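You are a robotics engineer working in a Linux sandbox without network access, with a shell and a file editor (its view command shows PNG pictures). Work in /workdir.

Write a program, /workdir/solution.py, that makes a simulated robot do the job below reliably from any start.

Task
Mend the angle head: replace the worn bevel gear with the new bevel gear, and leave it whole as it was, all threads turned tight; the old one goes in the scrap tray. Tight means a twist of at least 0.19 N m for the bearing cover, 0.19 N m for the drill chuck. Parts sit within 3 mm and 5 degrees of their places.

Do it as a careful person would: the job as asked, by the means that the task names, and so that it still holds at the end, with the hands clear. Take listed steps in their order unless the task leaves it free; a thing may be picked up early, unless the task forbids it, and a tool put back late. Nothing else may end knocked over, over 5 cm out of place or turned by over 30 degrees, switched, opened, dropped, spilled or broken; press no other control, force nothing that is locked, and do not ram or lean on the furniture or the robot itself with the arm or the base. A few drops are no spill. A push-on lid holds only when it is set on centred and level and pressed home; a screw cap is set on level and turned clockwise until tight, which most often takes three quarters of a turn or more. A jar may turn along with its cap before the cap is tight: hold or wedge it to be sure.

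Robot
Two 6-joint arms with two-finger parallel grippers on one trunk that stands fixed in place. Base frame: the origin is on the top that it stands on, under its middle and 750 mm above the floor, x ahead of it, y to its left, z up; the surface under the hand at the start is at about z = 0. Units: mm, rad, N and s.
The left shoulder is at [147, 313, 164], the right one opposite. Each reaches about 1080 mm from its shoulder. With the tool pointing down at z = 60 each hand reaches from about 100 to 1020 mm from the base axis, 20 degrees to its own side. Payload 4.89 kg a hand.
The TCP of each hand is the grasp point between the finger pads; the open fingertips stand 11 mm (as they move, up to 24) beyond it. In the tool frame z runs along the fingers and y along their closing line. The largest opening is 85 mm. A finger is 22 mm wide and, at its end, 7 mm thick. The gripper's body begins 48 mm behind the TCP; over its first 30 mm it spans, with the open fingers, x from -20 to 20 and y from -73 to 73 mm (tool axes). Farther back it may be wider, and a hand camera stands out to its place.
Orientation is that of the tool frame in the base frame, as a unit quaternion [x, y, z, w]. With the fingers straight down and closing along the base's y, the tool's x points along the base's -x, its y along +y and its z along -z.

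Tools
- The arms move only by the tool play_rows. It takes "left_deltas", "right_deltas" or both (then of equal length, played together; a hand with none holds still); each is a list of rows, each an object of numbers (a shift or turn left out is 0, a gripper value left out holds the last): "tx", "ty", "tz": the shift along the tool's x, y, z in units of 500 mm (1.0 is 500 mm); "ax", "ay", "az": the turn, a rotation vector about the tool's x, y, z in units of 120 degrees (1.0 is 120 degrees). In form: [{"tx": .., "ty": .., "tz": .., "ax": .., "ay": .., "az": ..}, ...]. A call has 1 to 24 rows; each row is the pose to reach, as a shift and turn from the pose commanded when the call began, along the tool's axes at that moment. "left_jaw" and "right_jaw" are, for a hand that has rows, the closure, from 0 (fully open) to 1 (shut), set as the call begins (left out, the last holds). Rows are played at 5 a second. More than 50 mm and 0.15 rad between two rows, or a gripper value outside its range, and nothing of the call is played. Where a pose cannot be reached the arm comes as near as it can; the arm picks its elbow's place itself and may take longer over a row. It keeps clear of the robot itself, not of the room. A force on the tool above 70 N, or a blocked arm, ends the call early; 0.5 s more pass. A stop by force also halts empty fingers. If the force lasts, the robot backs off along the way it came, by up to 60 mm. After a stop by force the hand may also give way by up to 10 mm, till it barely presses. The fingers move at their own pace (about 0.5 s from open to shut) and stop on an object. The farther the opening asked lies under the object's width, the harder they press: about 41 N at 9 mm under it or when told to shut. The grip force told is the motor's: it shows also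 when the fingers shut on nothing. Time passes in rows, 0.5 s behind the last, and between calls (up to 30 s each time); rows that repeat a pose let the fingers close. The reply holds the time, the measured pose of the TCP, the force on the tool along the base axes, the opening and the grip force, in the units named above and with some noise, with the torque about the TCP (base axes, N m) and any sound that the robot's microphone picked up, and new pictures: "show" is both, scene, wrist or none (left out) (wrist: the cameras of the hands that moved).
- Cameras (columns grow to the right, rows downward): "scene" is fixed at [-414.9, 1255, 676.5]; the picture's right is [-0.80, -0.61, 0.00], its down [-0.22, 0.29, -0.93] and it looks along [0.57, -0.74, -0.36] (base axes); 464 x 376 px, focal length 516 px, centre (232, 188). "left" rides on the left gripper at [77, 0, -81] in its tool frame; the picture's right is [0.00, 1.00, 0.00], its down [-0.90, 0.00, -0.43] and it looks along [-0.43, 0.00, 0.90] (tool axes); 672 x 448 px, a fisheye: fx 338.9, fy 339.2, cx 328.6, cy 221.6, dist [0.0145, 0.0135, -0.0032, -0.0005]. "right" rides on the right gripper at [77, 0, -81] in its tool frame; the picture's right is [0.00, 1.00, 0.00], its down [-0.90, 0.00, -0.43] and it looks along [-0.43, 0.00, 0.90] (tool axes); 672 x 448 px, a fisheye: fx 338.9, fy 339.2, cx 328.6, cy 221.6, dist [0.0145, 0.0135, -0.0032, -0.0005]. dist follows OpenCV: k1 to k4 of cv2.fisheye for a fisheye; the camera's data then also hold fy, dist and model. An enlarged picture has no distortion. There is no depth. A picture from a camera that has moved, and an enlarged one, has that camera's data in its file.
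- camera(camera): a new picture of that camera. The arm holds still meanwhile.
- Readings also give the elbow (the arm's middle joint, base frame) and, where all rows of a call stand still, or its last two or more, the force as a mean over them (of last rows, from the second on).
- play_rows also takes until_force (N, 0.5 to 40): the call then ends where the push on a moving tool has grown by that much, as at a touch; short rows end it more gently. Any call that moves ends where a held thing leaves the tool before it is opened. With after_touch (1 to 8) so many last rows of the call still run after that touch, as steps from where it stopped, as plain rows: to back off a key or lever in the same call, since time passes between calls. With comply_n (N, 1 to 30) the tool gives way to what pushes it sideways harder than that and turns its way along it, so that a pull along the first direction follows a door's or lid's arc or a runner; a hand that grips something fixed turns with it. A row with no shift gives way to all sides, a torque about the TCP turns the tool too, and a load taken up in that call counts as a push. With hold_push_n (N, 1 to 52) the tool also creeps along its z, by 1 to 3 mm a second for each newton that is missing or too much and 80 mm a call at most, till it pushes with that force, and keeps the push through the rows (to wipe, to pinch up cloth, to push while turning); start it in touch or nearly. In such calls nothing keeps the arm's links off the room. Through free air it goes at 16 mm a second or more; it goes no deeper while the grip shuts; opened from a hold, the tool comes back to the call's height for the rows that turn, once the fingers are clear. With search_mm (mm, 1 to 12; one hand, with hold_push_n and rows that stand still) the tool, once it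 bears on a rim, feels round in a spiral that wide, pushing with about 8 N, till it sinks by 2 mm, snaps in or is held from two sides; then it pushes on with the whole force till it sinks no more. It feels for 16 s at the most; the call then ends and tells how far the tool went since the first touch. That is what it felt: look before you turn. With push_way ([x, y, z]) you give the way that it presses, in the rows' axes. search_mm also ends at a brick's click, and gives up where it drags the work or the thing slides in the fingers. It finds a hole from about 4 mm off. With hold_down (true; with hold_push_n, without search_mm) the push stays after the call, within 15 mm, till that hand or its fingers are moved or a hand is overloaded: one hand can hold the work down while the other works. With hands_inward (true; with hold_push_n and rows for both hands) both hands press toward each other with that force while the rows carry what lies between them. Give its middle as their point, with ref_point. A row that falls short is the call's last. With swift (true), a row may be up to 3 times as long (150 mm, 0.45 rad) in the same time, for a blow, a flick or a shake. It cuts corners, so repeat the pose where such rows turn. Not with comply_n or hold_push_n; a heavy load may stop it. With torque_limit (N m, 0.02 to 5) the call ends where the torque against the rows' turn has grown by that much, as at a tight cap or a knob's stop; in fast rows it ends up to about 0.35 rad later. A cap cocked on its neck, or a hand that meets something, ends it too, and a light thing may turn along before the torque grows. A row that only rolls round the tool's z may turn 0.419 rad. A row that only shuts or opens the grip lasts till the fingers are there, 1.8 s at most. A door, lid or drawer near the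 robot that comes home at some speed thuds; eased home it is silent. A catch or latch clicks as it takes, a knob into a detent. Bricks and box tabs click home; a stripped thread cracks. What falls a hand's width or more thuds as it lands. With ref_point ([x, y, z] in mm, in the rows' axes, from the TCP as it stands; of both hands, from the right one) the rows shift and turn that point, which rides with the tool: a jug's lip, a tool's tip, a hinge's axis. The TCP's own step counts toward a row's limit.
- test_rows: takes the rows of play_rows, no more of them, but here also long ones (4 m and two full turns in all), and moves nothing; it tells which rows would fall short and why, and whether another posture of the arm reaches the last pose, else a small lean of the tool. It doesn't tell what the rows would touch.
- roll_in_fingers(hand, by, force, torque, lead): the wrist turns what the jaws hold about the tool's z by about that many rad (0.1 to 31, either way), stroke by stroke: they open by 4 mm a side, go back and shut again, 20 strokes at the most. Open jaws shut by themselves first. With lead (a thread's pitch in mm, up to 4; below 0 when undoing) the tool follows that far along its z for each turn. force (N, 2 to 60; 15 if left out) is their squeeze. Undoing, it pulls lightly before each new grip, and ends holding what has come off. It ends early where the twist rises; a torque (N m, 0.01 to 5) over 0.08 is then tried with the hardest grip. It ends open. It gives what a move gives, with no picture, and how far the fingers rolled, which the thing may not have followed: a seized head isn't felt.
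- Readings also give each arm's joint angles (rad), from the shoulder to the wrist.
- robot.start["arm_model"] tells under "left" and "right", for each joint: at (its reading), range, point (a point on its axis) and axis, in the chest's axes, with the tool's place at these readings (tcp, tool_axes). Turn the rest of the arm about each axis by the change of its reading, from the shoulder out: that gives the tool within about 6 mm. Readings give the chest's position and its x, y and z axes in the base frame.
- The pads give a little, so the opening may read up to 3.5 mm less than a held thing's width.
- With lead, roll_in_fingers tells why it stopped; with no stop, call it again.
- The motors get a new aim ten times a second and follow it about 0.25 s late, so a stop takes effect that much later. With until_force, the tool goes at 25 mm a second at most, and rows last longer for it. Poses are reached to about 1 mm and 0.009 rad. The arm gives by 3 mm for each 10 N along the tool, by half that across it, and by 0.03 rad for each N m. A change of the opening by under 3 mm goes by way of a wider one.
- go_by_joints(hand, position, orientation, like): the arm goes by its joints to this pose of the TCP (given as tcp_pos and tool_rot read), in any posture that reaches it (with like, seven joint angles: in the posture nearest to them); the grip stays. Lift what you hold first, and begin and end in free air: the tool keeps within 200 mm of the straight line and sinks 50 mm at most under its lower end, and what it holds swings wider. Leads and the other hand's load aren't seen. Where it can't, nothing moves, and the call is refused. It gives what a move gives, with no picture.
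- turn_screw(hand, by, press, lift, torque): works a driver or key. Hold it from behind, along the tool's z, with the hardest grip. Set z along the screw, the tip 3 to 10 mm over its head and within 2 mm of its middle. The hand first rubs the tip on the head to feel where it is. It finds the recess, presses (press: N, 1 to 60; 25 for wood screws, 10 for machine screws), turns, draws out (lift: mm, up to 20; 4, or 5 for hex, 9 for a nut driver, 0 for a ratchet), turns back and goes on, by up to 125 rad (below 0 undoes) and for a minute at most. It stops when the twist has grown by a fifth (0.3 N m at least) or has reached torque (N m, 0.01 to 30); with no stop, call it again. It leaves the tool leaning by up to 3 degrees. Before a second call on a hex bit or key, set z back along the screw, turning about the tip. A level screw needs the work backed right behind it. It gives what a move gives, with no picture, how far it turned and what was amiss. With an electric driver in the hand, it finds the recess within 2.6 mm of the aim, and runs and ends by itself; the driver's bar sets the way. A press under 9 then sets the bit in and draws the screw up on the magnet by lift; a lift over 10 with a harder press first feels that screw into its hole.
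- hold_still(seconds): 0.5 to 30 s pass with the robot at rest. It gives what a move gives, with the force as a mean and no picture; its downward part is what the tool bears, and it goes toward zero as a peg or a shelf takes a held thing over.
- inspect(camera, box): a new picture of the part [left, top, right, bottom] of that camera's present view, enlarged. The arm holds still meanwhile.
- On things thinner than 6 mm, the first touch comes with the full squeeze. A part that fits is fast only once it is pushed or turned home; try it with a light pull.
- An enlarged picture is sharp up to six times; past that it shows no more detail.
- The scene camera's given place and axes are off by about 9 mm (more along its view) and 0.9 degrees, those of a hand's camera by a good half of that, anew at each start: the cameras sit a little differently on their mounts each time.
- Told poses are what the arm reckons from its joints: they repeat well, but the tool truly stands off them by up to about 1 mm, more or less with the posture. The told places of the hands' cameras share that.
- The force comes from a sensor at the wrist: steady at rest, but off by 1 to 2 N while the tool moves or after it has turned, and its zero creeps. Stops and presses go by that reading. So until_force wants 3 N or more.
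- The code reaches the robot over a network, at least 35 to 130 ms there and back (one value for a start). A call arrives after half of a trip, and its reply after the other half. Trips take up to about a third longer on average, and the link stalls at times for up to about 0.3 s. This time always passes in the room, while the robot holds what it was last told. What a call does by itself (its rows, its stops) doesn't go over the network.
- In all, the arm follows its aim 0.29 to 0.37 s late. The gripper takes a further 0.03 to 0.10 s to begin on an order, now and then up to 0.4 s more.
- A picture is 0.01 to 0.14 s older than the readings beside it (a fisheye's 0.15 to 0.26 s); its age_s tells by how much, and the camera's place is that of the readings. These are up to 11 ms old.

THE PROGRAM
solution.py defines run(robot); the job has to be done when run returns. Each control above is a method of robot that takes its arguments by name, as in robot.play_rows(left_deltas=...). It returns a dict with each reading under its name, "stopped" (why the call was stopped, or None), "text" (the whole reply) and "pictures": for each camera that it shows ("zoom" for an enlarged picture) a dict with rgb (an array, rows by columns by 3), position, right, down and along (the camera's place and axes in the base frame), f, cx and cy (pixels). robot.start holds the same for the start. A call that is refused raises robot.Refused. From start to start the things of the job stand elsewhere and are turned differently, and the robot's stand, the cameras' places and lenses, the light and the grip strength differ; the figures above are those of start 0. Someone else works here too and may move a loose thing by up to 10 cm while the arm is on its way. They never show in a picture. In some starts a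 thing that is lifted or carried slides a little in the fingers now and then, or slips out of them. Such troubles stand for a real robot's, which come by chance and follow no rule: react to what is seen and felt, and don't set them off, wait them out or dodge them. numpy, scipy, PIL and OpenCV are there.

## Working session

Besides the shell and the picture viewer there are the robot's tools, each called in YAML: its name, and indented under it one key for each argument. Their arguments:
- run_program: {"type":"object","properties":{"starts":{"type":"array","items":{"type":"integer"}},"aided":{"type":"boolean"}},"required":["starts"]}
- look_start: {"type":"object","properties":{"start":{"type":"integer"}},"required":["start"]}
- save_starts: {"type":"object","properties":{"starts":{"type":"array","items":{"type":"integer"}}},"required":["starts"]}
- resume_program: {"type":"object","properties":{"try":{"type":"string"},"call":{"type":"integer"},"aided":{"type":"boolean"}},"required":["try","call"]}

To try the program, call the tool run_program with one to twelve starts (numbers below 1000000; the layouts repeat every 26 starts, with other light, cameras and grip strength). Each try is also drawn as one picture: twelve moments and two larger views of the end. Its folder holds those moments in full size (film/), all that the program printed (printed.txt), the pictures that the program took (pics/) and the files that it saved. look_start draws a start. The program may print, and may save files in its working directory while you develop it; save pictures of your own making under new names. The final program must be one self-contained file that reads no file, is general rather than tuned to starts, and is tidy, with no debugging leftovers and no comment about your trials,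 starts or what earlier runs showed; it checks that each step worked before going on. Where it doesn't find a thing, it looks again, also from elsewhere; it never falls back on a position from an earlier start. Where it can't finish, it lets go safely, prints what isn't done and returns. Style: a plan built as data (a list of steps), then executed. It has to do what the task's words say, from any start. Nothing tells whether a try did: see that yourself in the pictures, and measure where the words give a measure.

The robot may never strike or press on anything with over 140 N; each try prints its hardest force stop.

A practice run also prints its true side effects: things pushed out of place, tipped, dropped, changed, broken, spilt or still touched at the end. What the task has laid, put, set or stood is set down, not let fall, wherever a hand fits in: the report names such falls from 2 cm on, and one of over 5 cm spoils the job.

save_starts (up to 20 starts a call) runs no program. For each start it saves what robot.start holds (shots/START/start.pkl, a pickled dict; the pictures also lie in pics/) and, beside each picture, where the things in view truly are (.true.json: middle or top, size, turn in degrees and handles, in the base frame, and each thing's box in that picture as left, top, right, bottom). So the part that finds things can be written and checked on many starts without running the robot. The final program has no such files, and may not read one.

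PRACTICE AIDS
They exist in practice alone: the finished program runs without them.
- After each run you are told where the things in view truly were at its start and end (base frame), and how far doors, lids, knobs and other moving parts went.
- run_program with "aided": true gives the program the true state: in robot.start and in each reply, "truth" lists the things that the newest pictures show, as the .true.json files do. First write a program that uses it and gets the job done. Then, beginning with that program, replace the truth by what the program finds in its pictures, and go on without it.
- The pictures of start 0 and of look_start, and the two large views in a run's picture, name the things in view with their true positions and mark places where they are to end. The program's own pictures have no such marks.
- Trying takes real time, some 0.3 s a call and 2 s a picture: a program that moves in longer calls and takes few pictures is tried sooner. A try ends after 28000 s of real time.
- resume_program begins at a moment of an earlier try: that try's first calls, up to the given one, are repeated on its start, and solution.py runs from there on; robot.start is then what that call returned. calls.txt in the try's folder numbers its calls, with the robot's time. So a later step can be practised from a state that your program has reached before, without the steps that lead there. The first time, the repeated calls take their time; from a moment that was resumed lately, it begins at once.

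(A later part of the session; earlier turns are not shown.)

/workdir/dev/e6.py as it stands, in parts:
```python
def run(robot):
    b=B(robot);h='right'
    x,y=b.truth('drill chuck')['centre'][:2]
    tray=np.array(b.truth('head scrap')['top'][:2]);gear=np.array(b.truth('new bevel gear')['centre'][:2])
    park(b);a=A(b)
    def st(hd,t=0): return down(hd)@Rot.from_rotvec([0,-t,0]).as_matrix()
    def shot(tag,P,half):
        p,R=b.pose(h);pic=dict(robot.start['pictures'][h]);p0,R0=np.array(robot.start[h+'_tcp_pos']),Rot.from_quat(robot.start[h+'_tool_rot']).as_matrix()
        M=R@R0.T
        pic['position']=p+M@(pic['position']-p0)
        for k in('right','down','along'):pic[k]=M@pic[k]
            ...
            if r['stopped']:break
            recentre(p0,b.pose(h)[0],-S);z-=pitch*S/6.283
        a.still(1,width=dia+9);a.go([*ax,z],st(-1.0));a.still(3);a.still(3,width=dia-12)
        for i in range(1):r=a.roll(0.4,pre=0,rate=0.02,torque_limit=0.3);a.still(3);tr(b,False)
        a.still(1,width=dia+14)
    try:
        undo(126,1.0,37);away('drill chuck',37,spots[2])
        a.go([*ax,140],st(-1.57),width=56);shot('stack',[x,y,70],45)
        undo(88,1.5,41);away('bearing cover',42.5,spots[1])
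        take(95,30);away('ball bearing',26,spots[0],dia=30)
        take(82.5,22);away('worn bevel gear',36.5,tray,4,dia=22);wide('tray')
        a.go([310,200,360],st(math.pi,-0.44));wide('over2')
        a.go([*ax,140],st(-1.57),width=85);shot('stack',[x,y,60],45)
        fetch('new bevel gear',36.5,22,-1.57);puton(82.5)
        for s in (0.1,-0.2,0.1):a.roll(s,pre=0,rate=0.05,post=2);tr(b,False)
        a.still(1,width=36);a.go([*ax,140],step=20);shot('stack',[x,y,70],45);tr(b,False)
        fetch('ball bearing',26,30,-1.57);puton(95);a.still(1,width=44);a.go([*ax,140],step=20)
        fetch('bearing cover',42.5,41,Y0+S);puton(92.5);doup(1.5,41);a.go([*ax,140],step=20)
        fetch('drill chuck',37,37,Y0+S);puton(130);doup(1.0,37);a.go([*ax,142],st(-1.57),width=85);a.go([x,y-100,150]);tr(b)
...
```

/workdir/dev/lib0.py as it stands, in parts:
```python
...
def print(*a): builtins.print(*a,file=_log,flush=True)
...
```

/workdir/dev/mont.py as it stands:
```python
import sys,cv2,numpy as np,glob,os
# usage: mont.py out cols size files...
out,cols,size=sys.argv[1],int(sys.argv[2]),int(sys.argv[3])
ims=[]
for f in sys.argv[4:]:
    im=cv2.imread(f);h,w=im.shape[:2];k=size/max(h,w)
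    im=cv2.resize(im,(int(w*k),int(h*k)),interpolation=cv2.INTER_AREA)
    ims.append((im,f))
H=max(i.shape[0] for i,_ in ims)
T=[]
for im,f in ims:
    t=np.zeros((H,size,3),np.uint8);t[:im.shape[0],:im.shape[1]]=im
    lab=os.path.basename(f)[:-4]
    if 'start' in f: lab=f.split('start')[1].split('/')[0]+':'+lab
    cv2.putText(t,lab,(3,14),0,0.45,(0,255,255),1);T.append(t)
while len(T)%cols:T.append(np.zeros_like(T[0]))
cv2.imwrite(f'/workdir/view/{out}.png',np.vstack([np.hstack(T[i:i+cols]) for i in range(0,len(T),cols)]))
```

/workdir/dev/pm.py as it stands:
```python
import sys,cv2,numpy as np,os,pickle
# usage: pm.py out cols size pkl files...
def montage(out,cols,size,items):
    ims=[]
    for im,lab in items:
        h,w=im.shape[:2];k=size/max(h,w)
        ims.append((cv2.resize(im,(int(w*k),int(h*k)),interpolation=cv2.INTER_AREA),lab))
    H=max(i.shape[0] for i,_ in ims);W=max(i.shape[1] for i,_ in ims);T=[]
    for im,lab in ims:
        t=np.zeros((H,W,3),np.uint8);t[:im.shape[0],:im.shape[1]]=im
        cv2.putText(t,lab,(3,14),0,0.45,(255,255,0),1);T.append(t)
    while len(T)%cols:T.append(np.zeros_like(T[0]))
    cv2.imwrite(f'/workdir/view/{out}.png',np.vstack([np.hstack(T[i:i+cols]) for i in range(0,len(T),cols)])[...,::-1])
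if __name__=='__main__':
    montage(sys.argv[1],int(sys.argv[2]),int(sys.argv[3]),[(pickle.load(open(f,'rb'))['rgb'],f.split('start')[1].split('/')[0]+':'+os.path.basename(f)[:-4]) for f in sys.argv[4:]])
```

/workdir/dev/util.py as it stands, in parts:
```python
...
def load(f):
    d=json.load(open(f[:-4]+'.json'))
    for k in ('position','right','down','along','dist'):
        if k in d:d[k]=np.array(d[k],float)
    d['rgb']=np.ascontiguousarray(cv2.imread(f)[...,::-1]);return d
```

View /workdir/view/a.png

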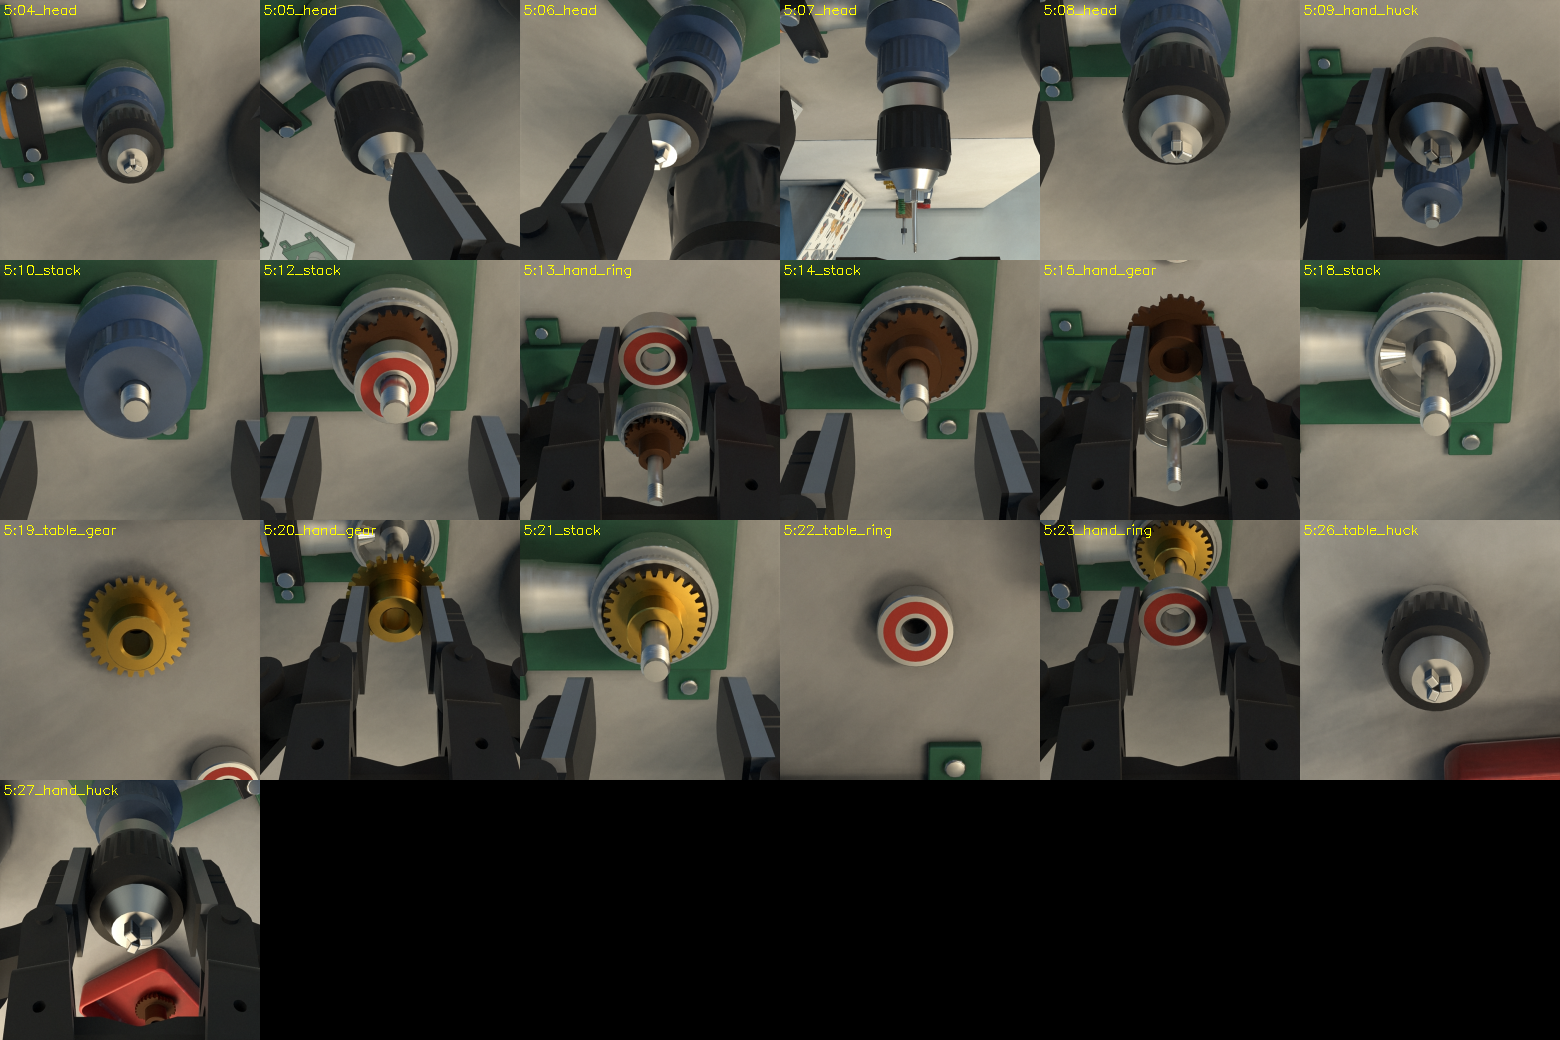

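View /workdir/view/b.png

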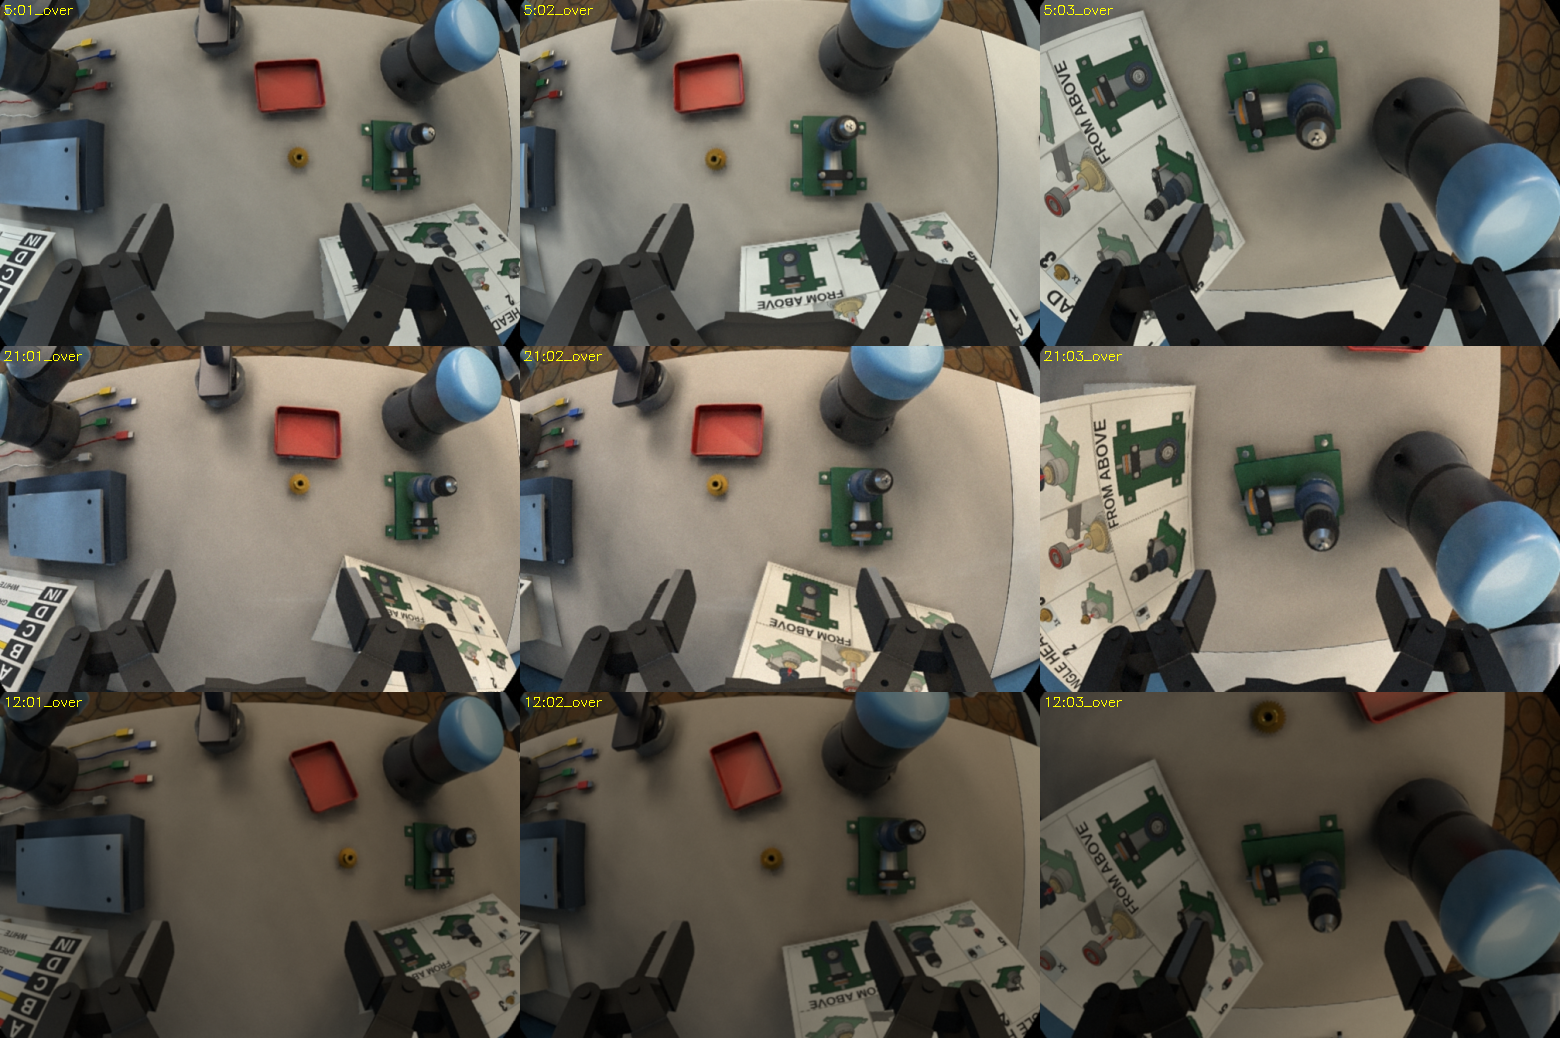

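```bash
cd /workdir; grep -h "TEST" runs/*/log.txt runs/*/printed.txt | cut -c1-420 | awk 'NR%9==1' | head -8; ls runs/012_start5 | grep -v pkl; ls runs/012_start5/film; python3 - <<'E'
import pickle
d=pickle.load(open('/workdir/runs/012_start5/05_head.pkl','rb'))
print({k:v for k,v in d.items() if k not in('rgb','truth')})
d=pickle.load(open('/workdir/runs/012_start5/01_over.pkl','rb'))
print({k:v for k,v in d.items() if k not in('rgb','truth','keys')})
print([t for t in d['truth'] if t['name'] in ('leaflet','scrap tray','head scrap','new bevel gear')])
s=pickle.load(open('/workdir/shots/0/start.pkl','rb'))
print(s['arm_model']['right'])
E
ls runs/00[2-9]*/pics | grep -c zoom
```

```text
TEST left [[np.float64(222.0), np.float64(510.0), 330], [np.float64(222.0), np.float64(510.0), 280], [np.float64(222.0), np.float64(510.0), 240], [np.float64(222.0), np.float64(510.0), 200], [np.float64(222.0), np.float64(510.0), 170], [np.float64(222.0), np.float64(510.0), 160], [np.float64(222.0), np.float64(510.0), 150], [np.float64(222.0), np.float64(510.0), 140], [np.float64(222.0), np.float64(510.0), 120], [np.
TEST left [[np.float64(222.0), np.float64(460.0), 330], [np.float64(222.0), np.float64(460.0), 280], [np.float64(222.0), np.float64(460.0), 240], [np.float64(222.0), np.float64(460.0), 200], [np.float64(222.0), np.float64(460.0), 170], [np.float64(222.0), np.float64(460.0), 160], [np.float64(222.0), np.float64(460.0), 150], [np.float64(222.0), np.float64(460.0), 140], [np.float64(222.0), np.float64(460.0), 120], [np.
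calls.txt
film
film.png
log.txt
pics
printed.txt
solution.py
00_0s.png
01_22s.png
02_46s.png
03_79s.png
04_109s.png
05_138s.png
06_174s.png
07_217s.png
08_256s.png
09_310s.png
10_373s.png
11_447s.png
{'position': array([179.2, 219.5, 245.2]), 'right': array([-0.7478,  0.6639,  0.0038]), 'down': array([0.5119, 0.5731, 0.6398]), 'along': array([ 0.4227,  0.4805, -0.7684]), 'f': 1057.0, 'cx': -29.4, 'cy': 258.8, 'age_s': 0.179, 'tcp': (array([241.3, 290.4, 185.8]), array([[-0.64362362, -0.74852179,  0.15957369],
       [-0.72477843,  0.6630931 ,  0.18709295],
       [-0.24585536,  0.00476187, -0.96929483]])), 'keys': ['stopped', 'text', '3.12 times; it has an f, cx and cy of its own', 'truth', 'pictures'], 'width': 85.2}
{'position': array([275.6,  70.6, 496.3]), 'right': array([ 0.0013,  1.    , -0.0015]), 'down': array([ 1.    , -0.0013,  0.0046]), 'along': array([ 0.0046, -0.0015, -1.    ]), 'f': 338.9, 'cx': 328.6, 'cy': 221.6, 'fy': 339.2, 'dist': array([ 0.0145,  0.0135, -0.0032, -0.0005]), 'model': 'fisheye', 'age_s': 0.187, 'tcp': (array([309.9,  70.2, 390.4]), array([[-9.04959599e-01,  1.95180287e-03, -4.25493025e-01],
       [ 1.95180287e-03,  9.99998000e-01,  4.35955968e-04],
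       [ 4.25493025e-01, -4.35955968e-04, -9.04961599e-01]])), 'width': 85.2}
[{'name': 'new bevel gear', 'centre': [261.0, 153.0, 12.0], 'size': [41.0, 41.0, 23.0], 'yaw': 180.0, 'tilt': 0, 'foot_top_z': [0.0, 23.0]}, {'name': 'head scrap', 'top': [120.0, 137.0, 4.0], 'size': [124.0, 94.0], 'yaw': -85.0}, {'name': 'scrap tray', 'centre': [120.0, 137.0, 14.0], 'size': [130.0, 100.0, 28.0], 'yaw': -85.0, 'tilt': 0, 'foot_top_z': [0.0, 28.0]}]
{'at': [0.58695, 0.24278, 0.0, 1.13691, 1.37986, 1.57149, 0.58521], 'range': [[-2.96706, 2.96706], [-1.65806, 1.95477], [0.0, 0.0], [0.03491, 2.86234], [-1.15192, 4.76475], [-2.96706, 2.96706], [-3.05433, 3.05433]], 'point': [[60.0, -420.0, 0.0], [-16.4, -305.1, 0.0], [-16.4, -305.1, 0.0], [141.2, -357.6, 412.6], [461.6, -144.5, 487.0], [391.3, -38.7, 487.0], [474.6, 16.6, 387.1]], 'axis': [[0.0, 0.0, 1.0], [-0.5538, 0.8327, 0.0], [0.0, 0.0, 0.0], [-0.5538, 0.8327, 0.0], [0.5538, -0.8327, 0.0], [-0.8327, -0.5538, -0.0002], [0.0005, -0.0004, -1.0]], 'slides': [False, False, False, False, False, False, False], 'tcp': [474.7, 16.6, 245.0], 'tool_axes': [[-1.0, -0.0016, -0.0005], [-0.0016, 1.0, -0.0004], [0.0005, -0.0004, -1.0]]}
34
```

```bash
cd /workdir; grep -h -A3 "TEST" runs/*/log.txt runs/*/printed.txt | sed 's/.*\]\] ->//' | cut -c1-520 | awk 'NR%5==1' | head -8; grep -n "test_rows" dev/e*.py | cut -c1-220; python3 - <<'E'
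import cv2
im=cv2.imread('/workdir/runs/012_start5/film.png');print(im.shape)
im=cv2.imread('/workdir/runs/012_start5/film/04_109s.png');print(im.shape)
E
python3 dev/mont.py a 3 520 runs/012_start5/film/{01,02,03,04,06,07}*
```

```text
 left hand would fall short: row 4, 5, 6, 7, 8, 9, 10, 11, 12, 13 (row 4: the arm would meet the robot's body; short by 39.0 mm and 0.0 rad; no clear posture reaches the last pose from here; it does with the tool turned by [-0.192, 0.192, 0.0] rad about the base axes) ['left hand would fall short']
0.1
 right hand would fall short: row 1, 2, 3, 4, 5, 6, 7, 8, 9, 10, 11, 12, 13 (row 1: the arm would meet the other arm; short by 242.0 mm and 0.785 rad; no clear posture reaches the last pose from here) ['right hand would fall short']
[ 21.77327277  56.87468318 470.01870125] [[-2.67450931e-01  9.63571457e-01  2.16180599e-04]
-1.5707963267948966
 left hand would fall short: row 1, 2, 3, 4, 5, 6, 7, 8, 9, 10, 11, 12, 13 (row 1: joint 6 at its end (1 is at the shoulder); short by 65.0 mm and 0.908 rad; no clear posture reaches the last pose from here; it does with the tool turned by [0.262, 0.017, 0.0] rad about the base axes) ['left hand would fall short']
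1.5707963267948966
 [ 9.63544766e-01  2.67547150e-01  7.77661263e-05]
dev/e4.py:8:        t=robot.test_rows(**{h+'_deltas':[row(R0.T@(np.array(p)-p0),w)]})['text']
dev/e4.py:24:            print(robot.test_rows(right_deltas=[row([0,0,dz],[0,0,0.17*s*i]) for i in range(24)])['text'])
(1000, 1280, 3)
(400, 640, 3)
```

View /workdir/view/a.png

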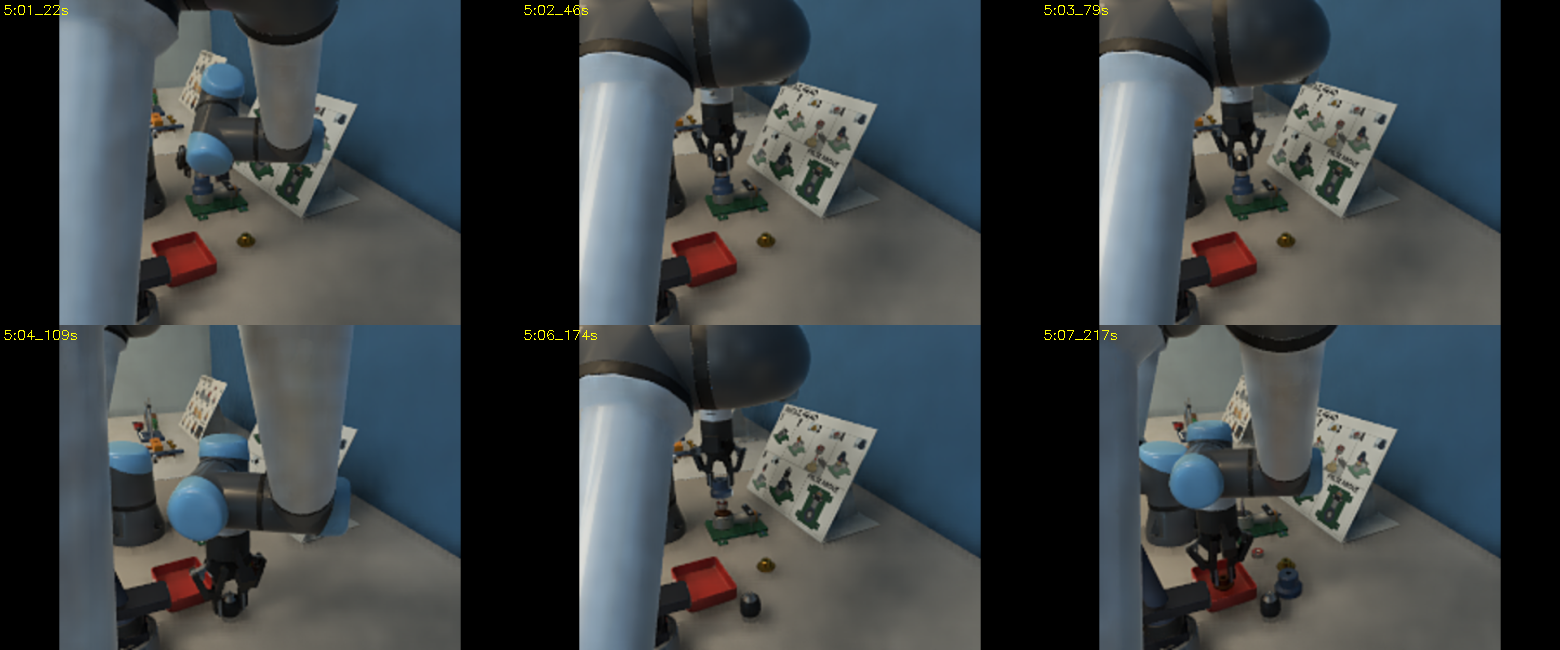

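```bash
cd /workdir; cat > dev/c1.py <<'E'
import pickle,glob,numpy as np,cv2,os
np.set_printoptions(precision=2,suppress=True,linewidth=200)
for d in sorted(glob.glob('runs/012_*')+['runs/011_start47']):
    o=pickle.load(open(d+'/01_over.pkl','rb'))['rgb']
    white=np.median(o[100:330,200:450].reshape(-1,3),0)
    o2=pickle.load(open(d+'/02_over.pkl','rb'))['rgb']
    print(d,white,np.median(o2[100:330,100:350].reshape(-1,3),0))
    for pat,k in (('04_head',5),('*table_gear',4),('*table_ring',4),('14_stack',5),('*hand_huck',4)):
        f=sorted(glob.glob(d+'/'+pat+'.pkl'))
        if not f:continue
        im=pickle.load(open(f[0],'rb'))['rgb']
        L=np.log((cv2.resize(im,(168,168),interpolation=cv2.INTER_AREA)+4.)/(white+4)).reshape(-1,3)
        X=np.c_[L[:,0]-L[:,1],L[:,1]-L[:,2],L.max(1)/4].astype(np.float32)
        _,lab,c=cv2.kmeans(X,k,None,(3,30,.01),3,cv2.KMEANS_PP_CENTERS)
        print('   ',pat,' '.join('%s%d%%'%(x*[1,1,4],(lab==i).mean()*100) for i,x in sorted(enumerate(c),key=lambda t:t[1][0])))
E
python3 dev/c1.py
```

```text
runs/011_start47 [132. 131. 130.] [131. 129. 128.]
    04_head [-0.54  0.26 -1.11]7% [-0.27  0.25 -0.61]10% [-0.2  -0.22 -0.72]6% [-0.01  0.01 -1.11]16% [ 0.03  0.05 -0.04]59%
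runs/012_start12 [93. 84. 70.] [91. 82. 68.]
    04_head [-0.55  0.25 -0.85]15% [-0.28 -0.32 -0.71]6% [-0.07 -0.06 -1.47]8% [-0.05 -0.   -0.48]16% [0.01 0.04 0.09]52%
    *hand_huck [-0.64  0.23 -1.07]5% [-0.17 -0.21 -0.65]11% [-0.02 -0.06 -1.6 ]36% [ 0.01  0.03 -0.14]46%
runs/012_start2 [123. 114.  99.] [124. 113.  97.]
    04_head [-0.42  0.22 -0.92]13% [-0.22 -0.23 -0.75]7% [-0.04  0.01 -0.33]14% [-0.03 -0.01 -1.37]8% [0.03 0.06 0.3 ]55%
    *table_gear [ 0.02  0.04 -0.17]87% [ 0.15  0.8  -0.34]7% [ 0.32  1.33 -0.56]3% [ 0.45  2.1  -0.  ]1%
    *table_ring [-0.44  0.21 -0.65]42% [-0.04 -0.   -0.18]32% [ 0.3   1.74 -0.41]5% [ 0.31  0.67 -0.49]19%
    14_stack [-0.38  0.23 -0.85]13% [ 0.    0.03 -0.52]29% [ 0.02  0.01 -1.38]32% [0.03 0.06 0.2 ]23% [ 0.51  0.43 -0.99]1%
    *hand_huck [-0.51  0.22 -0.77]4% [-0.16 -0.14 -0.62]10% [ 0.02  0.01 -1.27]36% [ 0.02  0.04 -0.04]47%
runs/012_start20 [145. 156. 144.] [127. 135. 123.]
    04_head [-0.51  0.23 -0.74]18% [-0.23 -0.24 -0.59]5% [-0.07 -0.03 -1.1 ]15% [ 0.    0.03 -0.22]60% [ 0.41  0.85 -0.07]0%
runs/012_start21 [160. 148. 134.] [161. 148. 134.]
    04_head [-0.54  0.22 -0.82]17% [-0.26 -0.28 -0.62]6% [-0.08 -0.07 -1.31]11% [-0.08 -0.02 -0.56]15% [-0.    0.02 -0.15]49%
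    *table_gear [-0.08 -0.1  -1.03]11% [ 0.    0.01 -0.16]77% [ 0.17  0.82 -0.21]9% [ 0.35  1.58 -0.41]1%
    *table_ring [-0.57  0.21 -0.77]1% [-0.09 -0.1  -0.72]4% [ 0.01  0.03 -0.15]91% [0.97 0.17 0.02]2%
    14_stack [-0.52  0.22 -0.76]28% [-0.13 -0.13 -0.3 ]8% [-0.06 -0.03 -1.1 ]12% [-0.03  0.01 -0.24]42% [ 0.39  0.4  -0.99]7%
    *hand_huck [-0.58  0.19 -0.88]4% [-0.19 -0.22 -0.49]8% [-0.04 -0.07 -1.4 ]39% [-0.    0.01 -0.07]47%
runs/012_start5 [140. 136. 124.] [154. 148. 135.]
    04_head [-0.5   0.23 -0.67]18% [-0.22 -0.26 -0.49]5% [-0.05 -0.04 -1.  ]16% [ 0.01  0.02 -0.13]59% [ 0.39  0.82 -0.02]0%
    *table_gear [ 0.02  0.02 -0.14]88% [ 0.23  0.88 -0.28]9% [ 0.38  1.54 -0.55]1% [0.94 0.17 0.09]0%
    *table_ring [-0.53  0.24 -0.71]2% [-0.03 -0.02 -0.88]4% [ 0.03  0.03 -0.13]90% [0.98 0.18 0.04]2%
    14_stack [-0.51  0.24 -0.74]21% [-0.11 -0.13 -0.33]8% [-0.03 -0.04 -1.2 ]15% [ 0.    0.03 -0.14]46% [ 0.43  0.43 -0.84]8%
    *hand_huck [-0.58  0.2  -0.92]4% [-0.18 -0.22 -0.55]10% [-0.02 -0.08 -1.51]44% [ 0.02  0.02 -0.12]40%
runs/012_start9 [144. 134. 117.] [157. 143. 125.]
    04_head [-0.48  0.21 -0.81]14% [-0.25 -0.3  -0.66]7% [-0.06 -0.08 -1.33]8% [-0.04  0.   -0.42]16% [0.02 0.04 0.12]53%
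    *table_gear [-0.57  0.2  -0.81]18% [ 0.02  0.03 -0.14]69% [ 0.19  0.83 -0.47]10% [ 0.38  1.55 -0.23]1%
    *table_ring [-0.02 -0.04 -0.72]6% [ 0.03  0.03 -0.03]87% [ 0.03  0.02 -2.29]0% [0.9  0.16 0.11]4%
    14_stack [-0.51  0.23 -0.83]14% [-0.3   0.18 -0.66]12% [-0.08 -0.11 -0.81]17% [-0.    0.02 -0.15]46% [ 0.41  0.41 -1.07]9%
    *hand_huck [-0.59  0.18 -1.01]4% [-0.03 -0.09 -1.38]44% [ 0.   -0.   -0.21]46% [ 0.19  0.91 -0.55]3%
```

```bash
mkdir -p /workdir/src; cd /workdir; cat > src/10_geom.py <<'E'
"""Mend the angle head: swap the worn bevel gear for the new one and close the head again.

The left arm is folded out of the way and the right arm does the work. Its hand camera finds
the parts by colour and measures them by fitting their outlines. The job is the list PLAN at
the end of this file; every step checks its own result and is tried again after a setback.
"""
import itertools
import math
from dataclasses import dataclass

import cv2
import numpy as np
from scipy import ndimage
from scipy.optimize import least_squares
from scipy.spatial.transform import Rotation


class Setback(Exception):
    """A step went wrong in a way that a fresh look and another go may mend."""


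# ---------------------------------------------------------------------------- poses (4 x 4, mm)

def frame(axes=np.eye(3), origin=(0, 0, 0)):
    pose = np.eye(4)
    pose[:3, :3], pose[:3, 3] = axes, origin
    return pose


def shift(x=0.0, y=0.0, z=0.0):
    return frame(origin=(x, y, z))


def turn(x=0.0, y=0.0, z=0.0):
    return frame(cv2.Rodrigues(np.array([x, y, z], float))[0])


def nudge(six):
    return shift(*six[:3]) @ turn(*six[3:])


def inverse(pose):
    return frame(pose[:3, :3].T, -pose[:3, 3] @ pose[:3, :3])


def carry(pose, points):
    return np.asarray(points, float) @ pose[:3, :3].T + pose[:3, 3]


def about(point, motion):
    """The motion, made round a point instead of round the origin."""
    return shift(*point) @ motion @ shift(*-np.asarray(point, float))


def rotvec(pose):
    return Rotation.from_matrix(pose[:3, :3]).as_rotvec()


def lean(pose):
    """Angle between the pose's z and straight up."""
    return math.acos(np.clip(pose[2, 2], -1, 1))


def gap(a, b):
    return float(np.linalg.norm(np.subtract(a, b)))


def unit(vectors):
    return vectors / (np.linalg.norm(vectors, axis=-1, keepdims=True) + 1e-12)


def wrap(angle):
    return (angle + math.pi) % math.tau - math.pi


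E
cat > src/20_shape.py <<'E'
# ---------------------------------------------------------------------------- the parts

class Shape:
    """A solid of revolution. Each (radius, height, coloured) ends one band of its surface."""

    def __init__(self, colour, profile):
        self.colour = colour
        self.r, self.z, coloured = np.array(profile, float).T
        self.z = self.z + 1e-3 * np.arange(len(self.z))
        self.coloured = coloured[1:] > 0
        self.radius, self.height = self.r.max(), self.z.max()
        self.middle = np.array([0, 0, self.height / 2])
        self.skin = self.rings(self.r, self.z, 16)[0]

    @staticmethod
    def rings(radii, heights, count):
        """Points and tangents of circles round the axis."""
        angle = np.tile(np.arange(count) * math.tau / count, len(radii))
        r, z = np.repeat(radii, count), np.repeat(heights, count)
        return (np.c_[r * np.cos(angle), r * np.sin(angle), z],
                np.c_[-np.sin(angle), np.cos(angle), 0 * z])

    def cast(self, eye, rays):
        """For unit rays from the eye: whether each meets a coloured band first, and how far off."""
        slope = np.diff(self.r) / np.diff(self.z)
        at_eye = self.r[:-1] + slope * (eye[2] - self.z[:-1])
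        dz = rays[:, 2:]
        a = 1 - dz ** 2 * (1 + slope ** 2)
        b = rays[:, :2] @ eye[:2, None] - at_eye * slope * dz
        square = b * b - a * (eye[:2] @ eye[:2] - at_eye ** 2)
        reach = np.full(a.shape, np.inf)
        for sign in (-1, 1):
            t = (-b + sign * np.sqrt(np.abs(square))) / (a + 1e-12)
            z = eye[2] + t * dz
            hit = (square >= 0) & ((z - self.z[:-1]) * (z - self.z[1:]) <= 0)
            reach = np.minimum(reach, np.where(hit, t, np.inf))
        nearest = reach.min(1)
        return self.coloured[reach.argmin(1)] & np.isfinite(nearest), nearest

    def outline(self, eye):
        """Points that bound the coloured area as the eye sees it, and their outward directions."""
        points, tangents = self.rings(self.r, self.z, 90)
        dr, dz = np.diff(self.r), np.diff(self.z)
        band = np.repeat(np.arange(len(dz)), np.abs(dz).astype(int))
        share = (np.arange(len(band)) * 0.618) % 1
        r, z = self.r[band] + share * dr[band], self.z[band] + share * dz[band]
        cosine = (r + (eye[2] - z) * dr[band] / dz[band]) / (np.hypot(*eye[:2]) + 1e-9)
        for side in (-1, 1):
            angle = math.atan2(eye[1], eye[0]) + side * np.arccos(np.clip(cosine, -1, 1))
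            c, s = np.cos(angle), np.sin(angle)
            points = np.r_[points, np.c_[r * c, r * s, z]]
            tangents = np.r_[tangents, np.c_[dr[band] * c, dr[band] * s, dz[band]]]
        sight = points - eye
        across = unit(np.cross(sight, tangents))
        (one, near_one), (other, near_other) = (
            self.cast(eye, unit(sight + side * across)) for side in (0.06, -0.06))
        in_front = np.minimum(near_one, near_other) > np.linalg.norm(sight, axis=1) - 3
        keep = (one != other) & in_front
        return points[keep], (across * np.where(one, -1, 1)[:, None])[keep]


GEAR_PROFILE = [(0, 0, 1), (12.5, 0, 1), (20.5, 7, 1), (20.5, 10, 1), (10.75, 10.5, 1),
                (10.75, 23, 1), (0, 23, 1)]
CHUCK_PROFILE = [(0, 0, 0), (16, 0, 0), (16, 13, 0), (18, 14, 1), (18.2, 17, 1), (18.2, 33, 1), (18, 35.5, 1),
                 (15.5, 42, 1), (12, 42, 1), (7.7, 50, 0), (4.5, 50, 0), (4, 54.7, 0), (0, 54.7, 0)]
COVER_PROFILE = [(0, 0, 1), (28, 0, 1), (28, 12.7, 1), (19.75, 19.5, 1), (20, 39.5, 1),
                 (18.3, 41.2, 1), (0, 41.2, 1)]
BEARING_PROFILE = [(0, 0, 0), (7.5, 0, 0), (12.3, 0, 1), (15, 0, 0), (15, 12, 0), (12.3, 12, 0),
                   (7.5, 12, 1), (0, 12, 0)]


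E
cat > src/30_vision.py <<'E'
# ---------------------------------------------------------------------------- seeing

def ramp(values, low, high):
    return np.clip((values - low) / (high - low), 0, 1)


def colour_shares(rgb, white):
    """How much each pixel looks like each colour of the job, with the bench taken as grey."""
    level = np.log((cv2.GaussianBlur(rgb.astype(np.float32), (0, 0), 0.8) + 4) / (white + 4))
    warm, yellow = level[..., 0] - level[..., 1], level[..., 1] - level[..., 2]
    shares = {
        "red": ramp(np.minimum(warm - yellow, warm), 0.2, 0.6),
        "green": ramp(np.minimum(-warm, 2.4 * yellow), 0.15, 0.35),
        "blue": ramp(np.minimum(-yellow, 0.03 - warm), 0.07, 0.2),
        "brass": ramp(np.minimum(yellow - warm, 0.35 + 1.5 * warm), 0.15, 0.5),
        "rust": ramp(np.minimum(warm, yellow), 0.1, 0.3) * ramp(np.abs(warm - yellow), 0.45, 0.25),
    }
    plain = np.clip(1 - sum(shares.values()), 0, 1)
    shares["black"] = plain * ramp(level.max(-1), -0.45, -1.2)
    return {name: share.astype(np.float32) for name, share in shares.items()}


class View:
    """A picture of the hand camera, with the camera's true pose and what the fingers hide."""

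    def __init__(self, picture, mount, white, fingers):
        self.lens = picture
        self.told = frame(np.c_[picture["right"], picture["down"], picture["along"]],
                          picture["position"])
        self.pose = self.told @ mount
        self.shares = colour_shares(picture["rgb"], white)
        self.clear = np.ones(picture["rgb"].shape[:2], np.float32)
        for corners in fingers:
            hull = cv2.convexHull(self.project(corners).astype(np.int32))
            cv2.fillConvexPoly(self.clear, hull, 0)

    def project(self, points):
        lens, seen = self.lens, carry(inverse(self.pose), points)
        if "dist" in lens:
            aside = np.hypot(seen[..., :1], seen[..., 1:2]) + 1e-9
            angle = np.minimum(np.arctan2(aside, seen[..., 2:]), 1.5)
            scale = angle * np.polyval([*lens["dist"][::-1], 1], angle ** 2) / aside
        else:
            scale = 1 / np.maximum(seen[..., 2:], 1)
        return seen[..., :2] * scale * [lens["f"], lens.get("fy", lens["f"])] + [lens["cx"], lens["cy"]]

    def rays(self, pixels):
        """Unit rays, in the camera's axes, through pixels of an enlarged picture."""
        flat = (pixels - [self.lens["cx"], self.lens["cy"]]) / self.lens["f"]
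        return unit(np.c_[flat, np.ones(len(flat))])

    def sample(self, image, points):
        """Values of an image of this view at a two-dimensional array of points."""
        return cv2.remap(image, self.project(points).astype(np.float32), None, cv2.INTER_LINEAR)

    def solid(self, colour):
        """A colour's share; for the gears, with the gaps between the teeth filled."""
        if colour not in ("brass", "rust"):
            return self.shares[colour]
        if (colour, "solid") not in self.shares:
            size = int(3.2 * self.lens["f"] / self.range) | 1
            disc = cv2.getStructuringElement(cv2.MORPH_ELLIPSE, (size, size))
            self.shares[colour, "solid"] = cv2.morphologyEx(self.shares[colour], cv2.MORPH_CLOSE, disc)
        return self.shares[colour, "solid"]

    def edges(self, shape, pose, reach):
        """Colour edges within reach of the outline: the outline's points, the planes through
        the camera that their edges lie in, and how many points were in sight."""
        eye = carry(inverse(pose), self.pose[:3, 3])
        self.range = gap(eye, shape.middle)
        points, outward = shape.outline(eye)
        offsets = np.arange(-reach - 0.6, reach + 0.65, 0.1)
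        lines = carry(pose, points[:, None] + outward[:, None] * offsets[:, None])
        profile = self.sample(self.solid(shape.colour), lines)
        clear = ndimage.minimum_filter1d(self.sample(self.clear, lines), 9) > 0.99
        blur = max(2.5, 12 * self.range / self.lens["f"])
        fall = -ndimage.gaussian_filter1d(profile, blur, order=1, mode="nearest") * blur * 2.5 * clear
        best = (fall * np.exp(-(offsets / reach) ** 2)).argmax(1)
        row = np.arange(len(points))
        in_sight = clear[:, len(offsets) // 2]
        found = in_sight & (fall[row, best] > 0.2)
        to_camera = inverse(self.pose)
        edge = carry(to_camera, lines[row, best])
        planes = unit(np.cross(edge, np.cross(outward @ (to_camera @ pose)[:3, :3].T, edge)))
        return points[found], planes[found], in_sight.sum()


def misfit(edges, part_in_camera):
    points, planes, _ = edges
    return np.sum(carry(part_in_camera, points) * planes, axis=1)


def fit(shape, views, pose, spread, reaches=(4, 2, 1, 0.7)):
    """Refine a part's pose on its outline. The spread says how far each of its six ways (own
    axes, about its middle) may be off. Gives the pose and the share of the outline that fits."""
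    def moved(x):
        return pose @ about(shape.middle, nudge(x * spread))

    def residuals(x):
        placed = moved(x)
        return np.concatenate([misfit(e, inverse(v.pose) @ placed) for e, v in zip(edges, views)])

    x = np.zeros(6)
    for reach in reaches:
        edges = [view.edges(shape, moved(x), reach) for view in views]
        x = solve(residuals, x, reach / 4)
    in_sight = sum(count for _, _, count in edges)
    return moved(x), np.sum(np.abs(residuals(x)) < 0.5) / max(in_sight, 40)


def solve(residuals, x, scale):
    """Robust least squares that also keeps each unknown near zero, give or take one."""
    def weighed(x):
        r = residuals(x)
        return np.r_[scale * np.sign(r) * np.sqrt(np.log1p((r / scale) ** 2)), 0.5 * x]
    return least_squares(weighed, x, method="lm", diff_step=None, ftol=1e-4, max_nfev=40 * len(x)).x


E
cat > dev/off.py <<'E'
import glob,pickle,sys,os,time
sys.path.insert(0,'/workdir/dev')
for f in sorted(glob.glob('/workdir/src/[1-8]*.py')):exec(compile(open(f).read(),f,'exec'))
from pm import montage
np.set_printoptions(precision=2,suppress=True,linewidth=200)
def draw(v,shape,pose,im=None,col=(0,255,0)):
    im=v.lens['rgb'].copy() if im is None else im
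    pts,_=shape.outline(carry(inverse(pose),v.pose[:3,3]))
    for u in v.project(carry(pose,pts)):cv2.circle(im,(int(round(u[0])),int(round(u[1]))),2,col,-1)
    c,_=cv2.findContours((v.clear<.5).astype(np.uint8),cv2.RETR_LIST,cv2.CHAIN_APPROX_SIMPLE);cv2.drawContours(im,c,-1,(255,0,255),1)
    return im
E
cat > dev/t1.py <<'E'
from off import *
SH={'drill chuck':Shape('black',CHUCK_PROFILE),'bearing cover':Shape('blue',COVER_PROFILE),'ball bearing':Shape('red',BEARING_PROFILE),'new bevel gear':Shape('brass',GEAR_PROFILE),'worn bevel gear':Shape('rust',GEAR_PROFILE)}
def boxes(w):
    tip=np.interp(w,[0,21,30,42,56,70,85],[24,23.8,23.3,22,19.6,16,11]);h=w/2
    B=[((-11.5,11.5),(h-.3,h+9),(tip-38,tip+.3)),((-13.5,13.5),(h+6,h+20),(tip-50,tip-30)),((-20,20),(h+2,h+32),(tip-75,tip-42))]
    return [np.array(list(itertools.product(*b)))*[1,s,1] for b in B for s in(1,-1)]
def load(f,mount=np.eye(4)):
    d=pickle.load(open(f,'rb'));o=pickle.load(open(os.path.dirname(f)+'/01_over.pkl','rb'))['rgb']
    white=np.median(o[100:330,200:450].reshape(-1,3),0).astype(np.float32)
    T=frame(d['tcp'][1],d['tcp'][0])
    return View(d,mount,white,[carry(T,b) for b in boxes(d['width'])])
def tp(v,n):
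    t=[t for t in v.lens['truth'] if t['name']==n][0];return shift(*t['centre'][:2],t['foot_top_z'][0])
def calib(views,pose,shapes):
    spread=np.array([4,4,4,.01,.01,.01,20,20,1.]);x=np.zeros(9)
    for reach in (12,8,4,2,1,.7):
        s=x*spread
        for v in views:v.pose=v.told@nudge(s[:6])
        E=[(v,dz,v.edges(sh,shift(*s[6:])@shift(z=dz)@pose,reach)) for v in views for sh,dz in shapes]
        def res(x):
            s=x*spread;m=nudge(s[:6]);p=shift(*s[6:])@pose
            return np.concatenate([misfit(e,inverse(v.told@m)@shift(z=dz)@p) for v,dz,e in E])
        x=solve(res,x,reach/4)
    return x*spread,np.mean(abs(res(x))<.5),np.median(abs(res(x)))
if __name__=='__main__':
  ims=[];M={}
  for d in sorted(glob.glob('runs/01[12]_*')):
    t=time.time();views=[load(f) for f in sorted(glob.glob(d+'/*_head.pkl'))]
    if len(views)<5:continue
    p=tp(views[0],'drill chuck')
    s,sc,md=calib(views,p,[(SH['drill chuck'],0)]);M[d]=s
    print(d,s[:3],np.degrees(s[3:6]),s[6:],'%.2f %.2f'%(sc,md),'%.1fs'%(time.time()-t))
    if d[-5:] in('tart5','art12') and '012' in d:
        ims+=[(draw(v,SH['drill chuck'],shift(*s[6:])@p),d[-7:]) for v in views]
        ims+=[(np.dstack([v.shares['black']*255]*3).astype(np.uint8),'') for v in views]
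  montage('a',5,310,ims);pickle.dump(M,open('/tmp/M.pkl','wb'))
E
python3 dev/t1.py
```

```text
runs/011_start12 [-2.24 -5.36 -0.98] [ 0.4  -0.02 -0.37] [ 0.36 -1.4  -3.84] 0.95 0.18 0.3s
runs/011_start2 [-0.86  0.78  9.43] [ 0.42 -0.2  -0.64] [-1.28 -0.63 -1.71] 0.97 0.18 0.3s
runs/011_start20 [ 0.8  -1.23 -4.98] [ 0.07  0.19 -0.55] [-0.02 -0.57 -5.08] 0.87 0.23 0.3s
runs/011_start47 [ 4.28 -4.95  6.43] [0.5  0.61 0.7 ] [ 1.89 -0.39 -4.23] 0.81 0.16 0.3s
runs/011_start5 [-2.72  3.85 -2.97] [ 0.06  0.37 -0.07] [ 1.25 -0.88 -4.93] 0.93 0.18 0.3s
runs/011_start9 [ 0.6  -1.68  5.66] [ 0.48 -0.17 -0.29] [ 0.05 -0.52 -2.7 ] 0.93 0.17 0.3s
runs/012_start12 [-2.71 -5.78  0.25] [ 0.44  0.01 -0.15] [ 1.23 -0.8  -4.95] 0.88 0.18 0.3s
runs/012_start2 [-1.92  0.15  8.98] [ 0.25 -0.07 -0.16] [-0.38 -0.54 -1.61] 0.92 0.18 0.3s
runs/012_start20 [-0.73  0.06 -3.34] [ 0.54  0.54 -0.55] [ 0.26 -0.56 -5.92] 0.94 0.18 0.3s
runs/012_start21 [-0.05 -3.88 -8.3 ] [ 0.76 -0.33  0.27] [-0.2  -0.78 -3.97] 0.94 0.15 0.3s
runs/012_start5 [-2.18  3.56 -3.26] [ 0.01  0.26 -0.26] [ 0.74 -0.64 -5.05] 0.94 0.19 0.3s
runs/012_start9 [ 0.81 -1.52  4.42] [ 0.34 -0.18 -0.86] [-0.67 -0.59 -1.55] 0.89 0.18 0.3s
```

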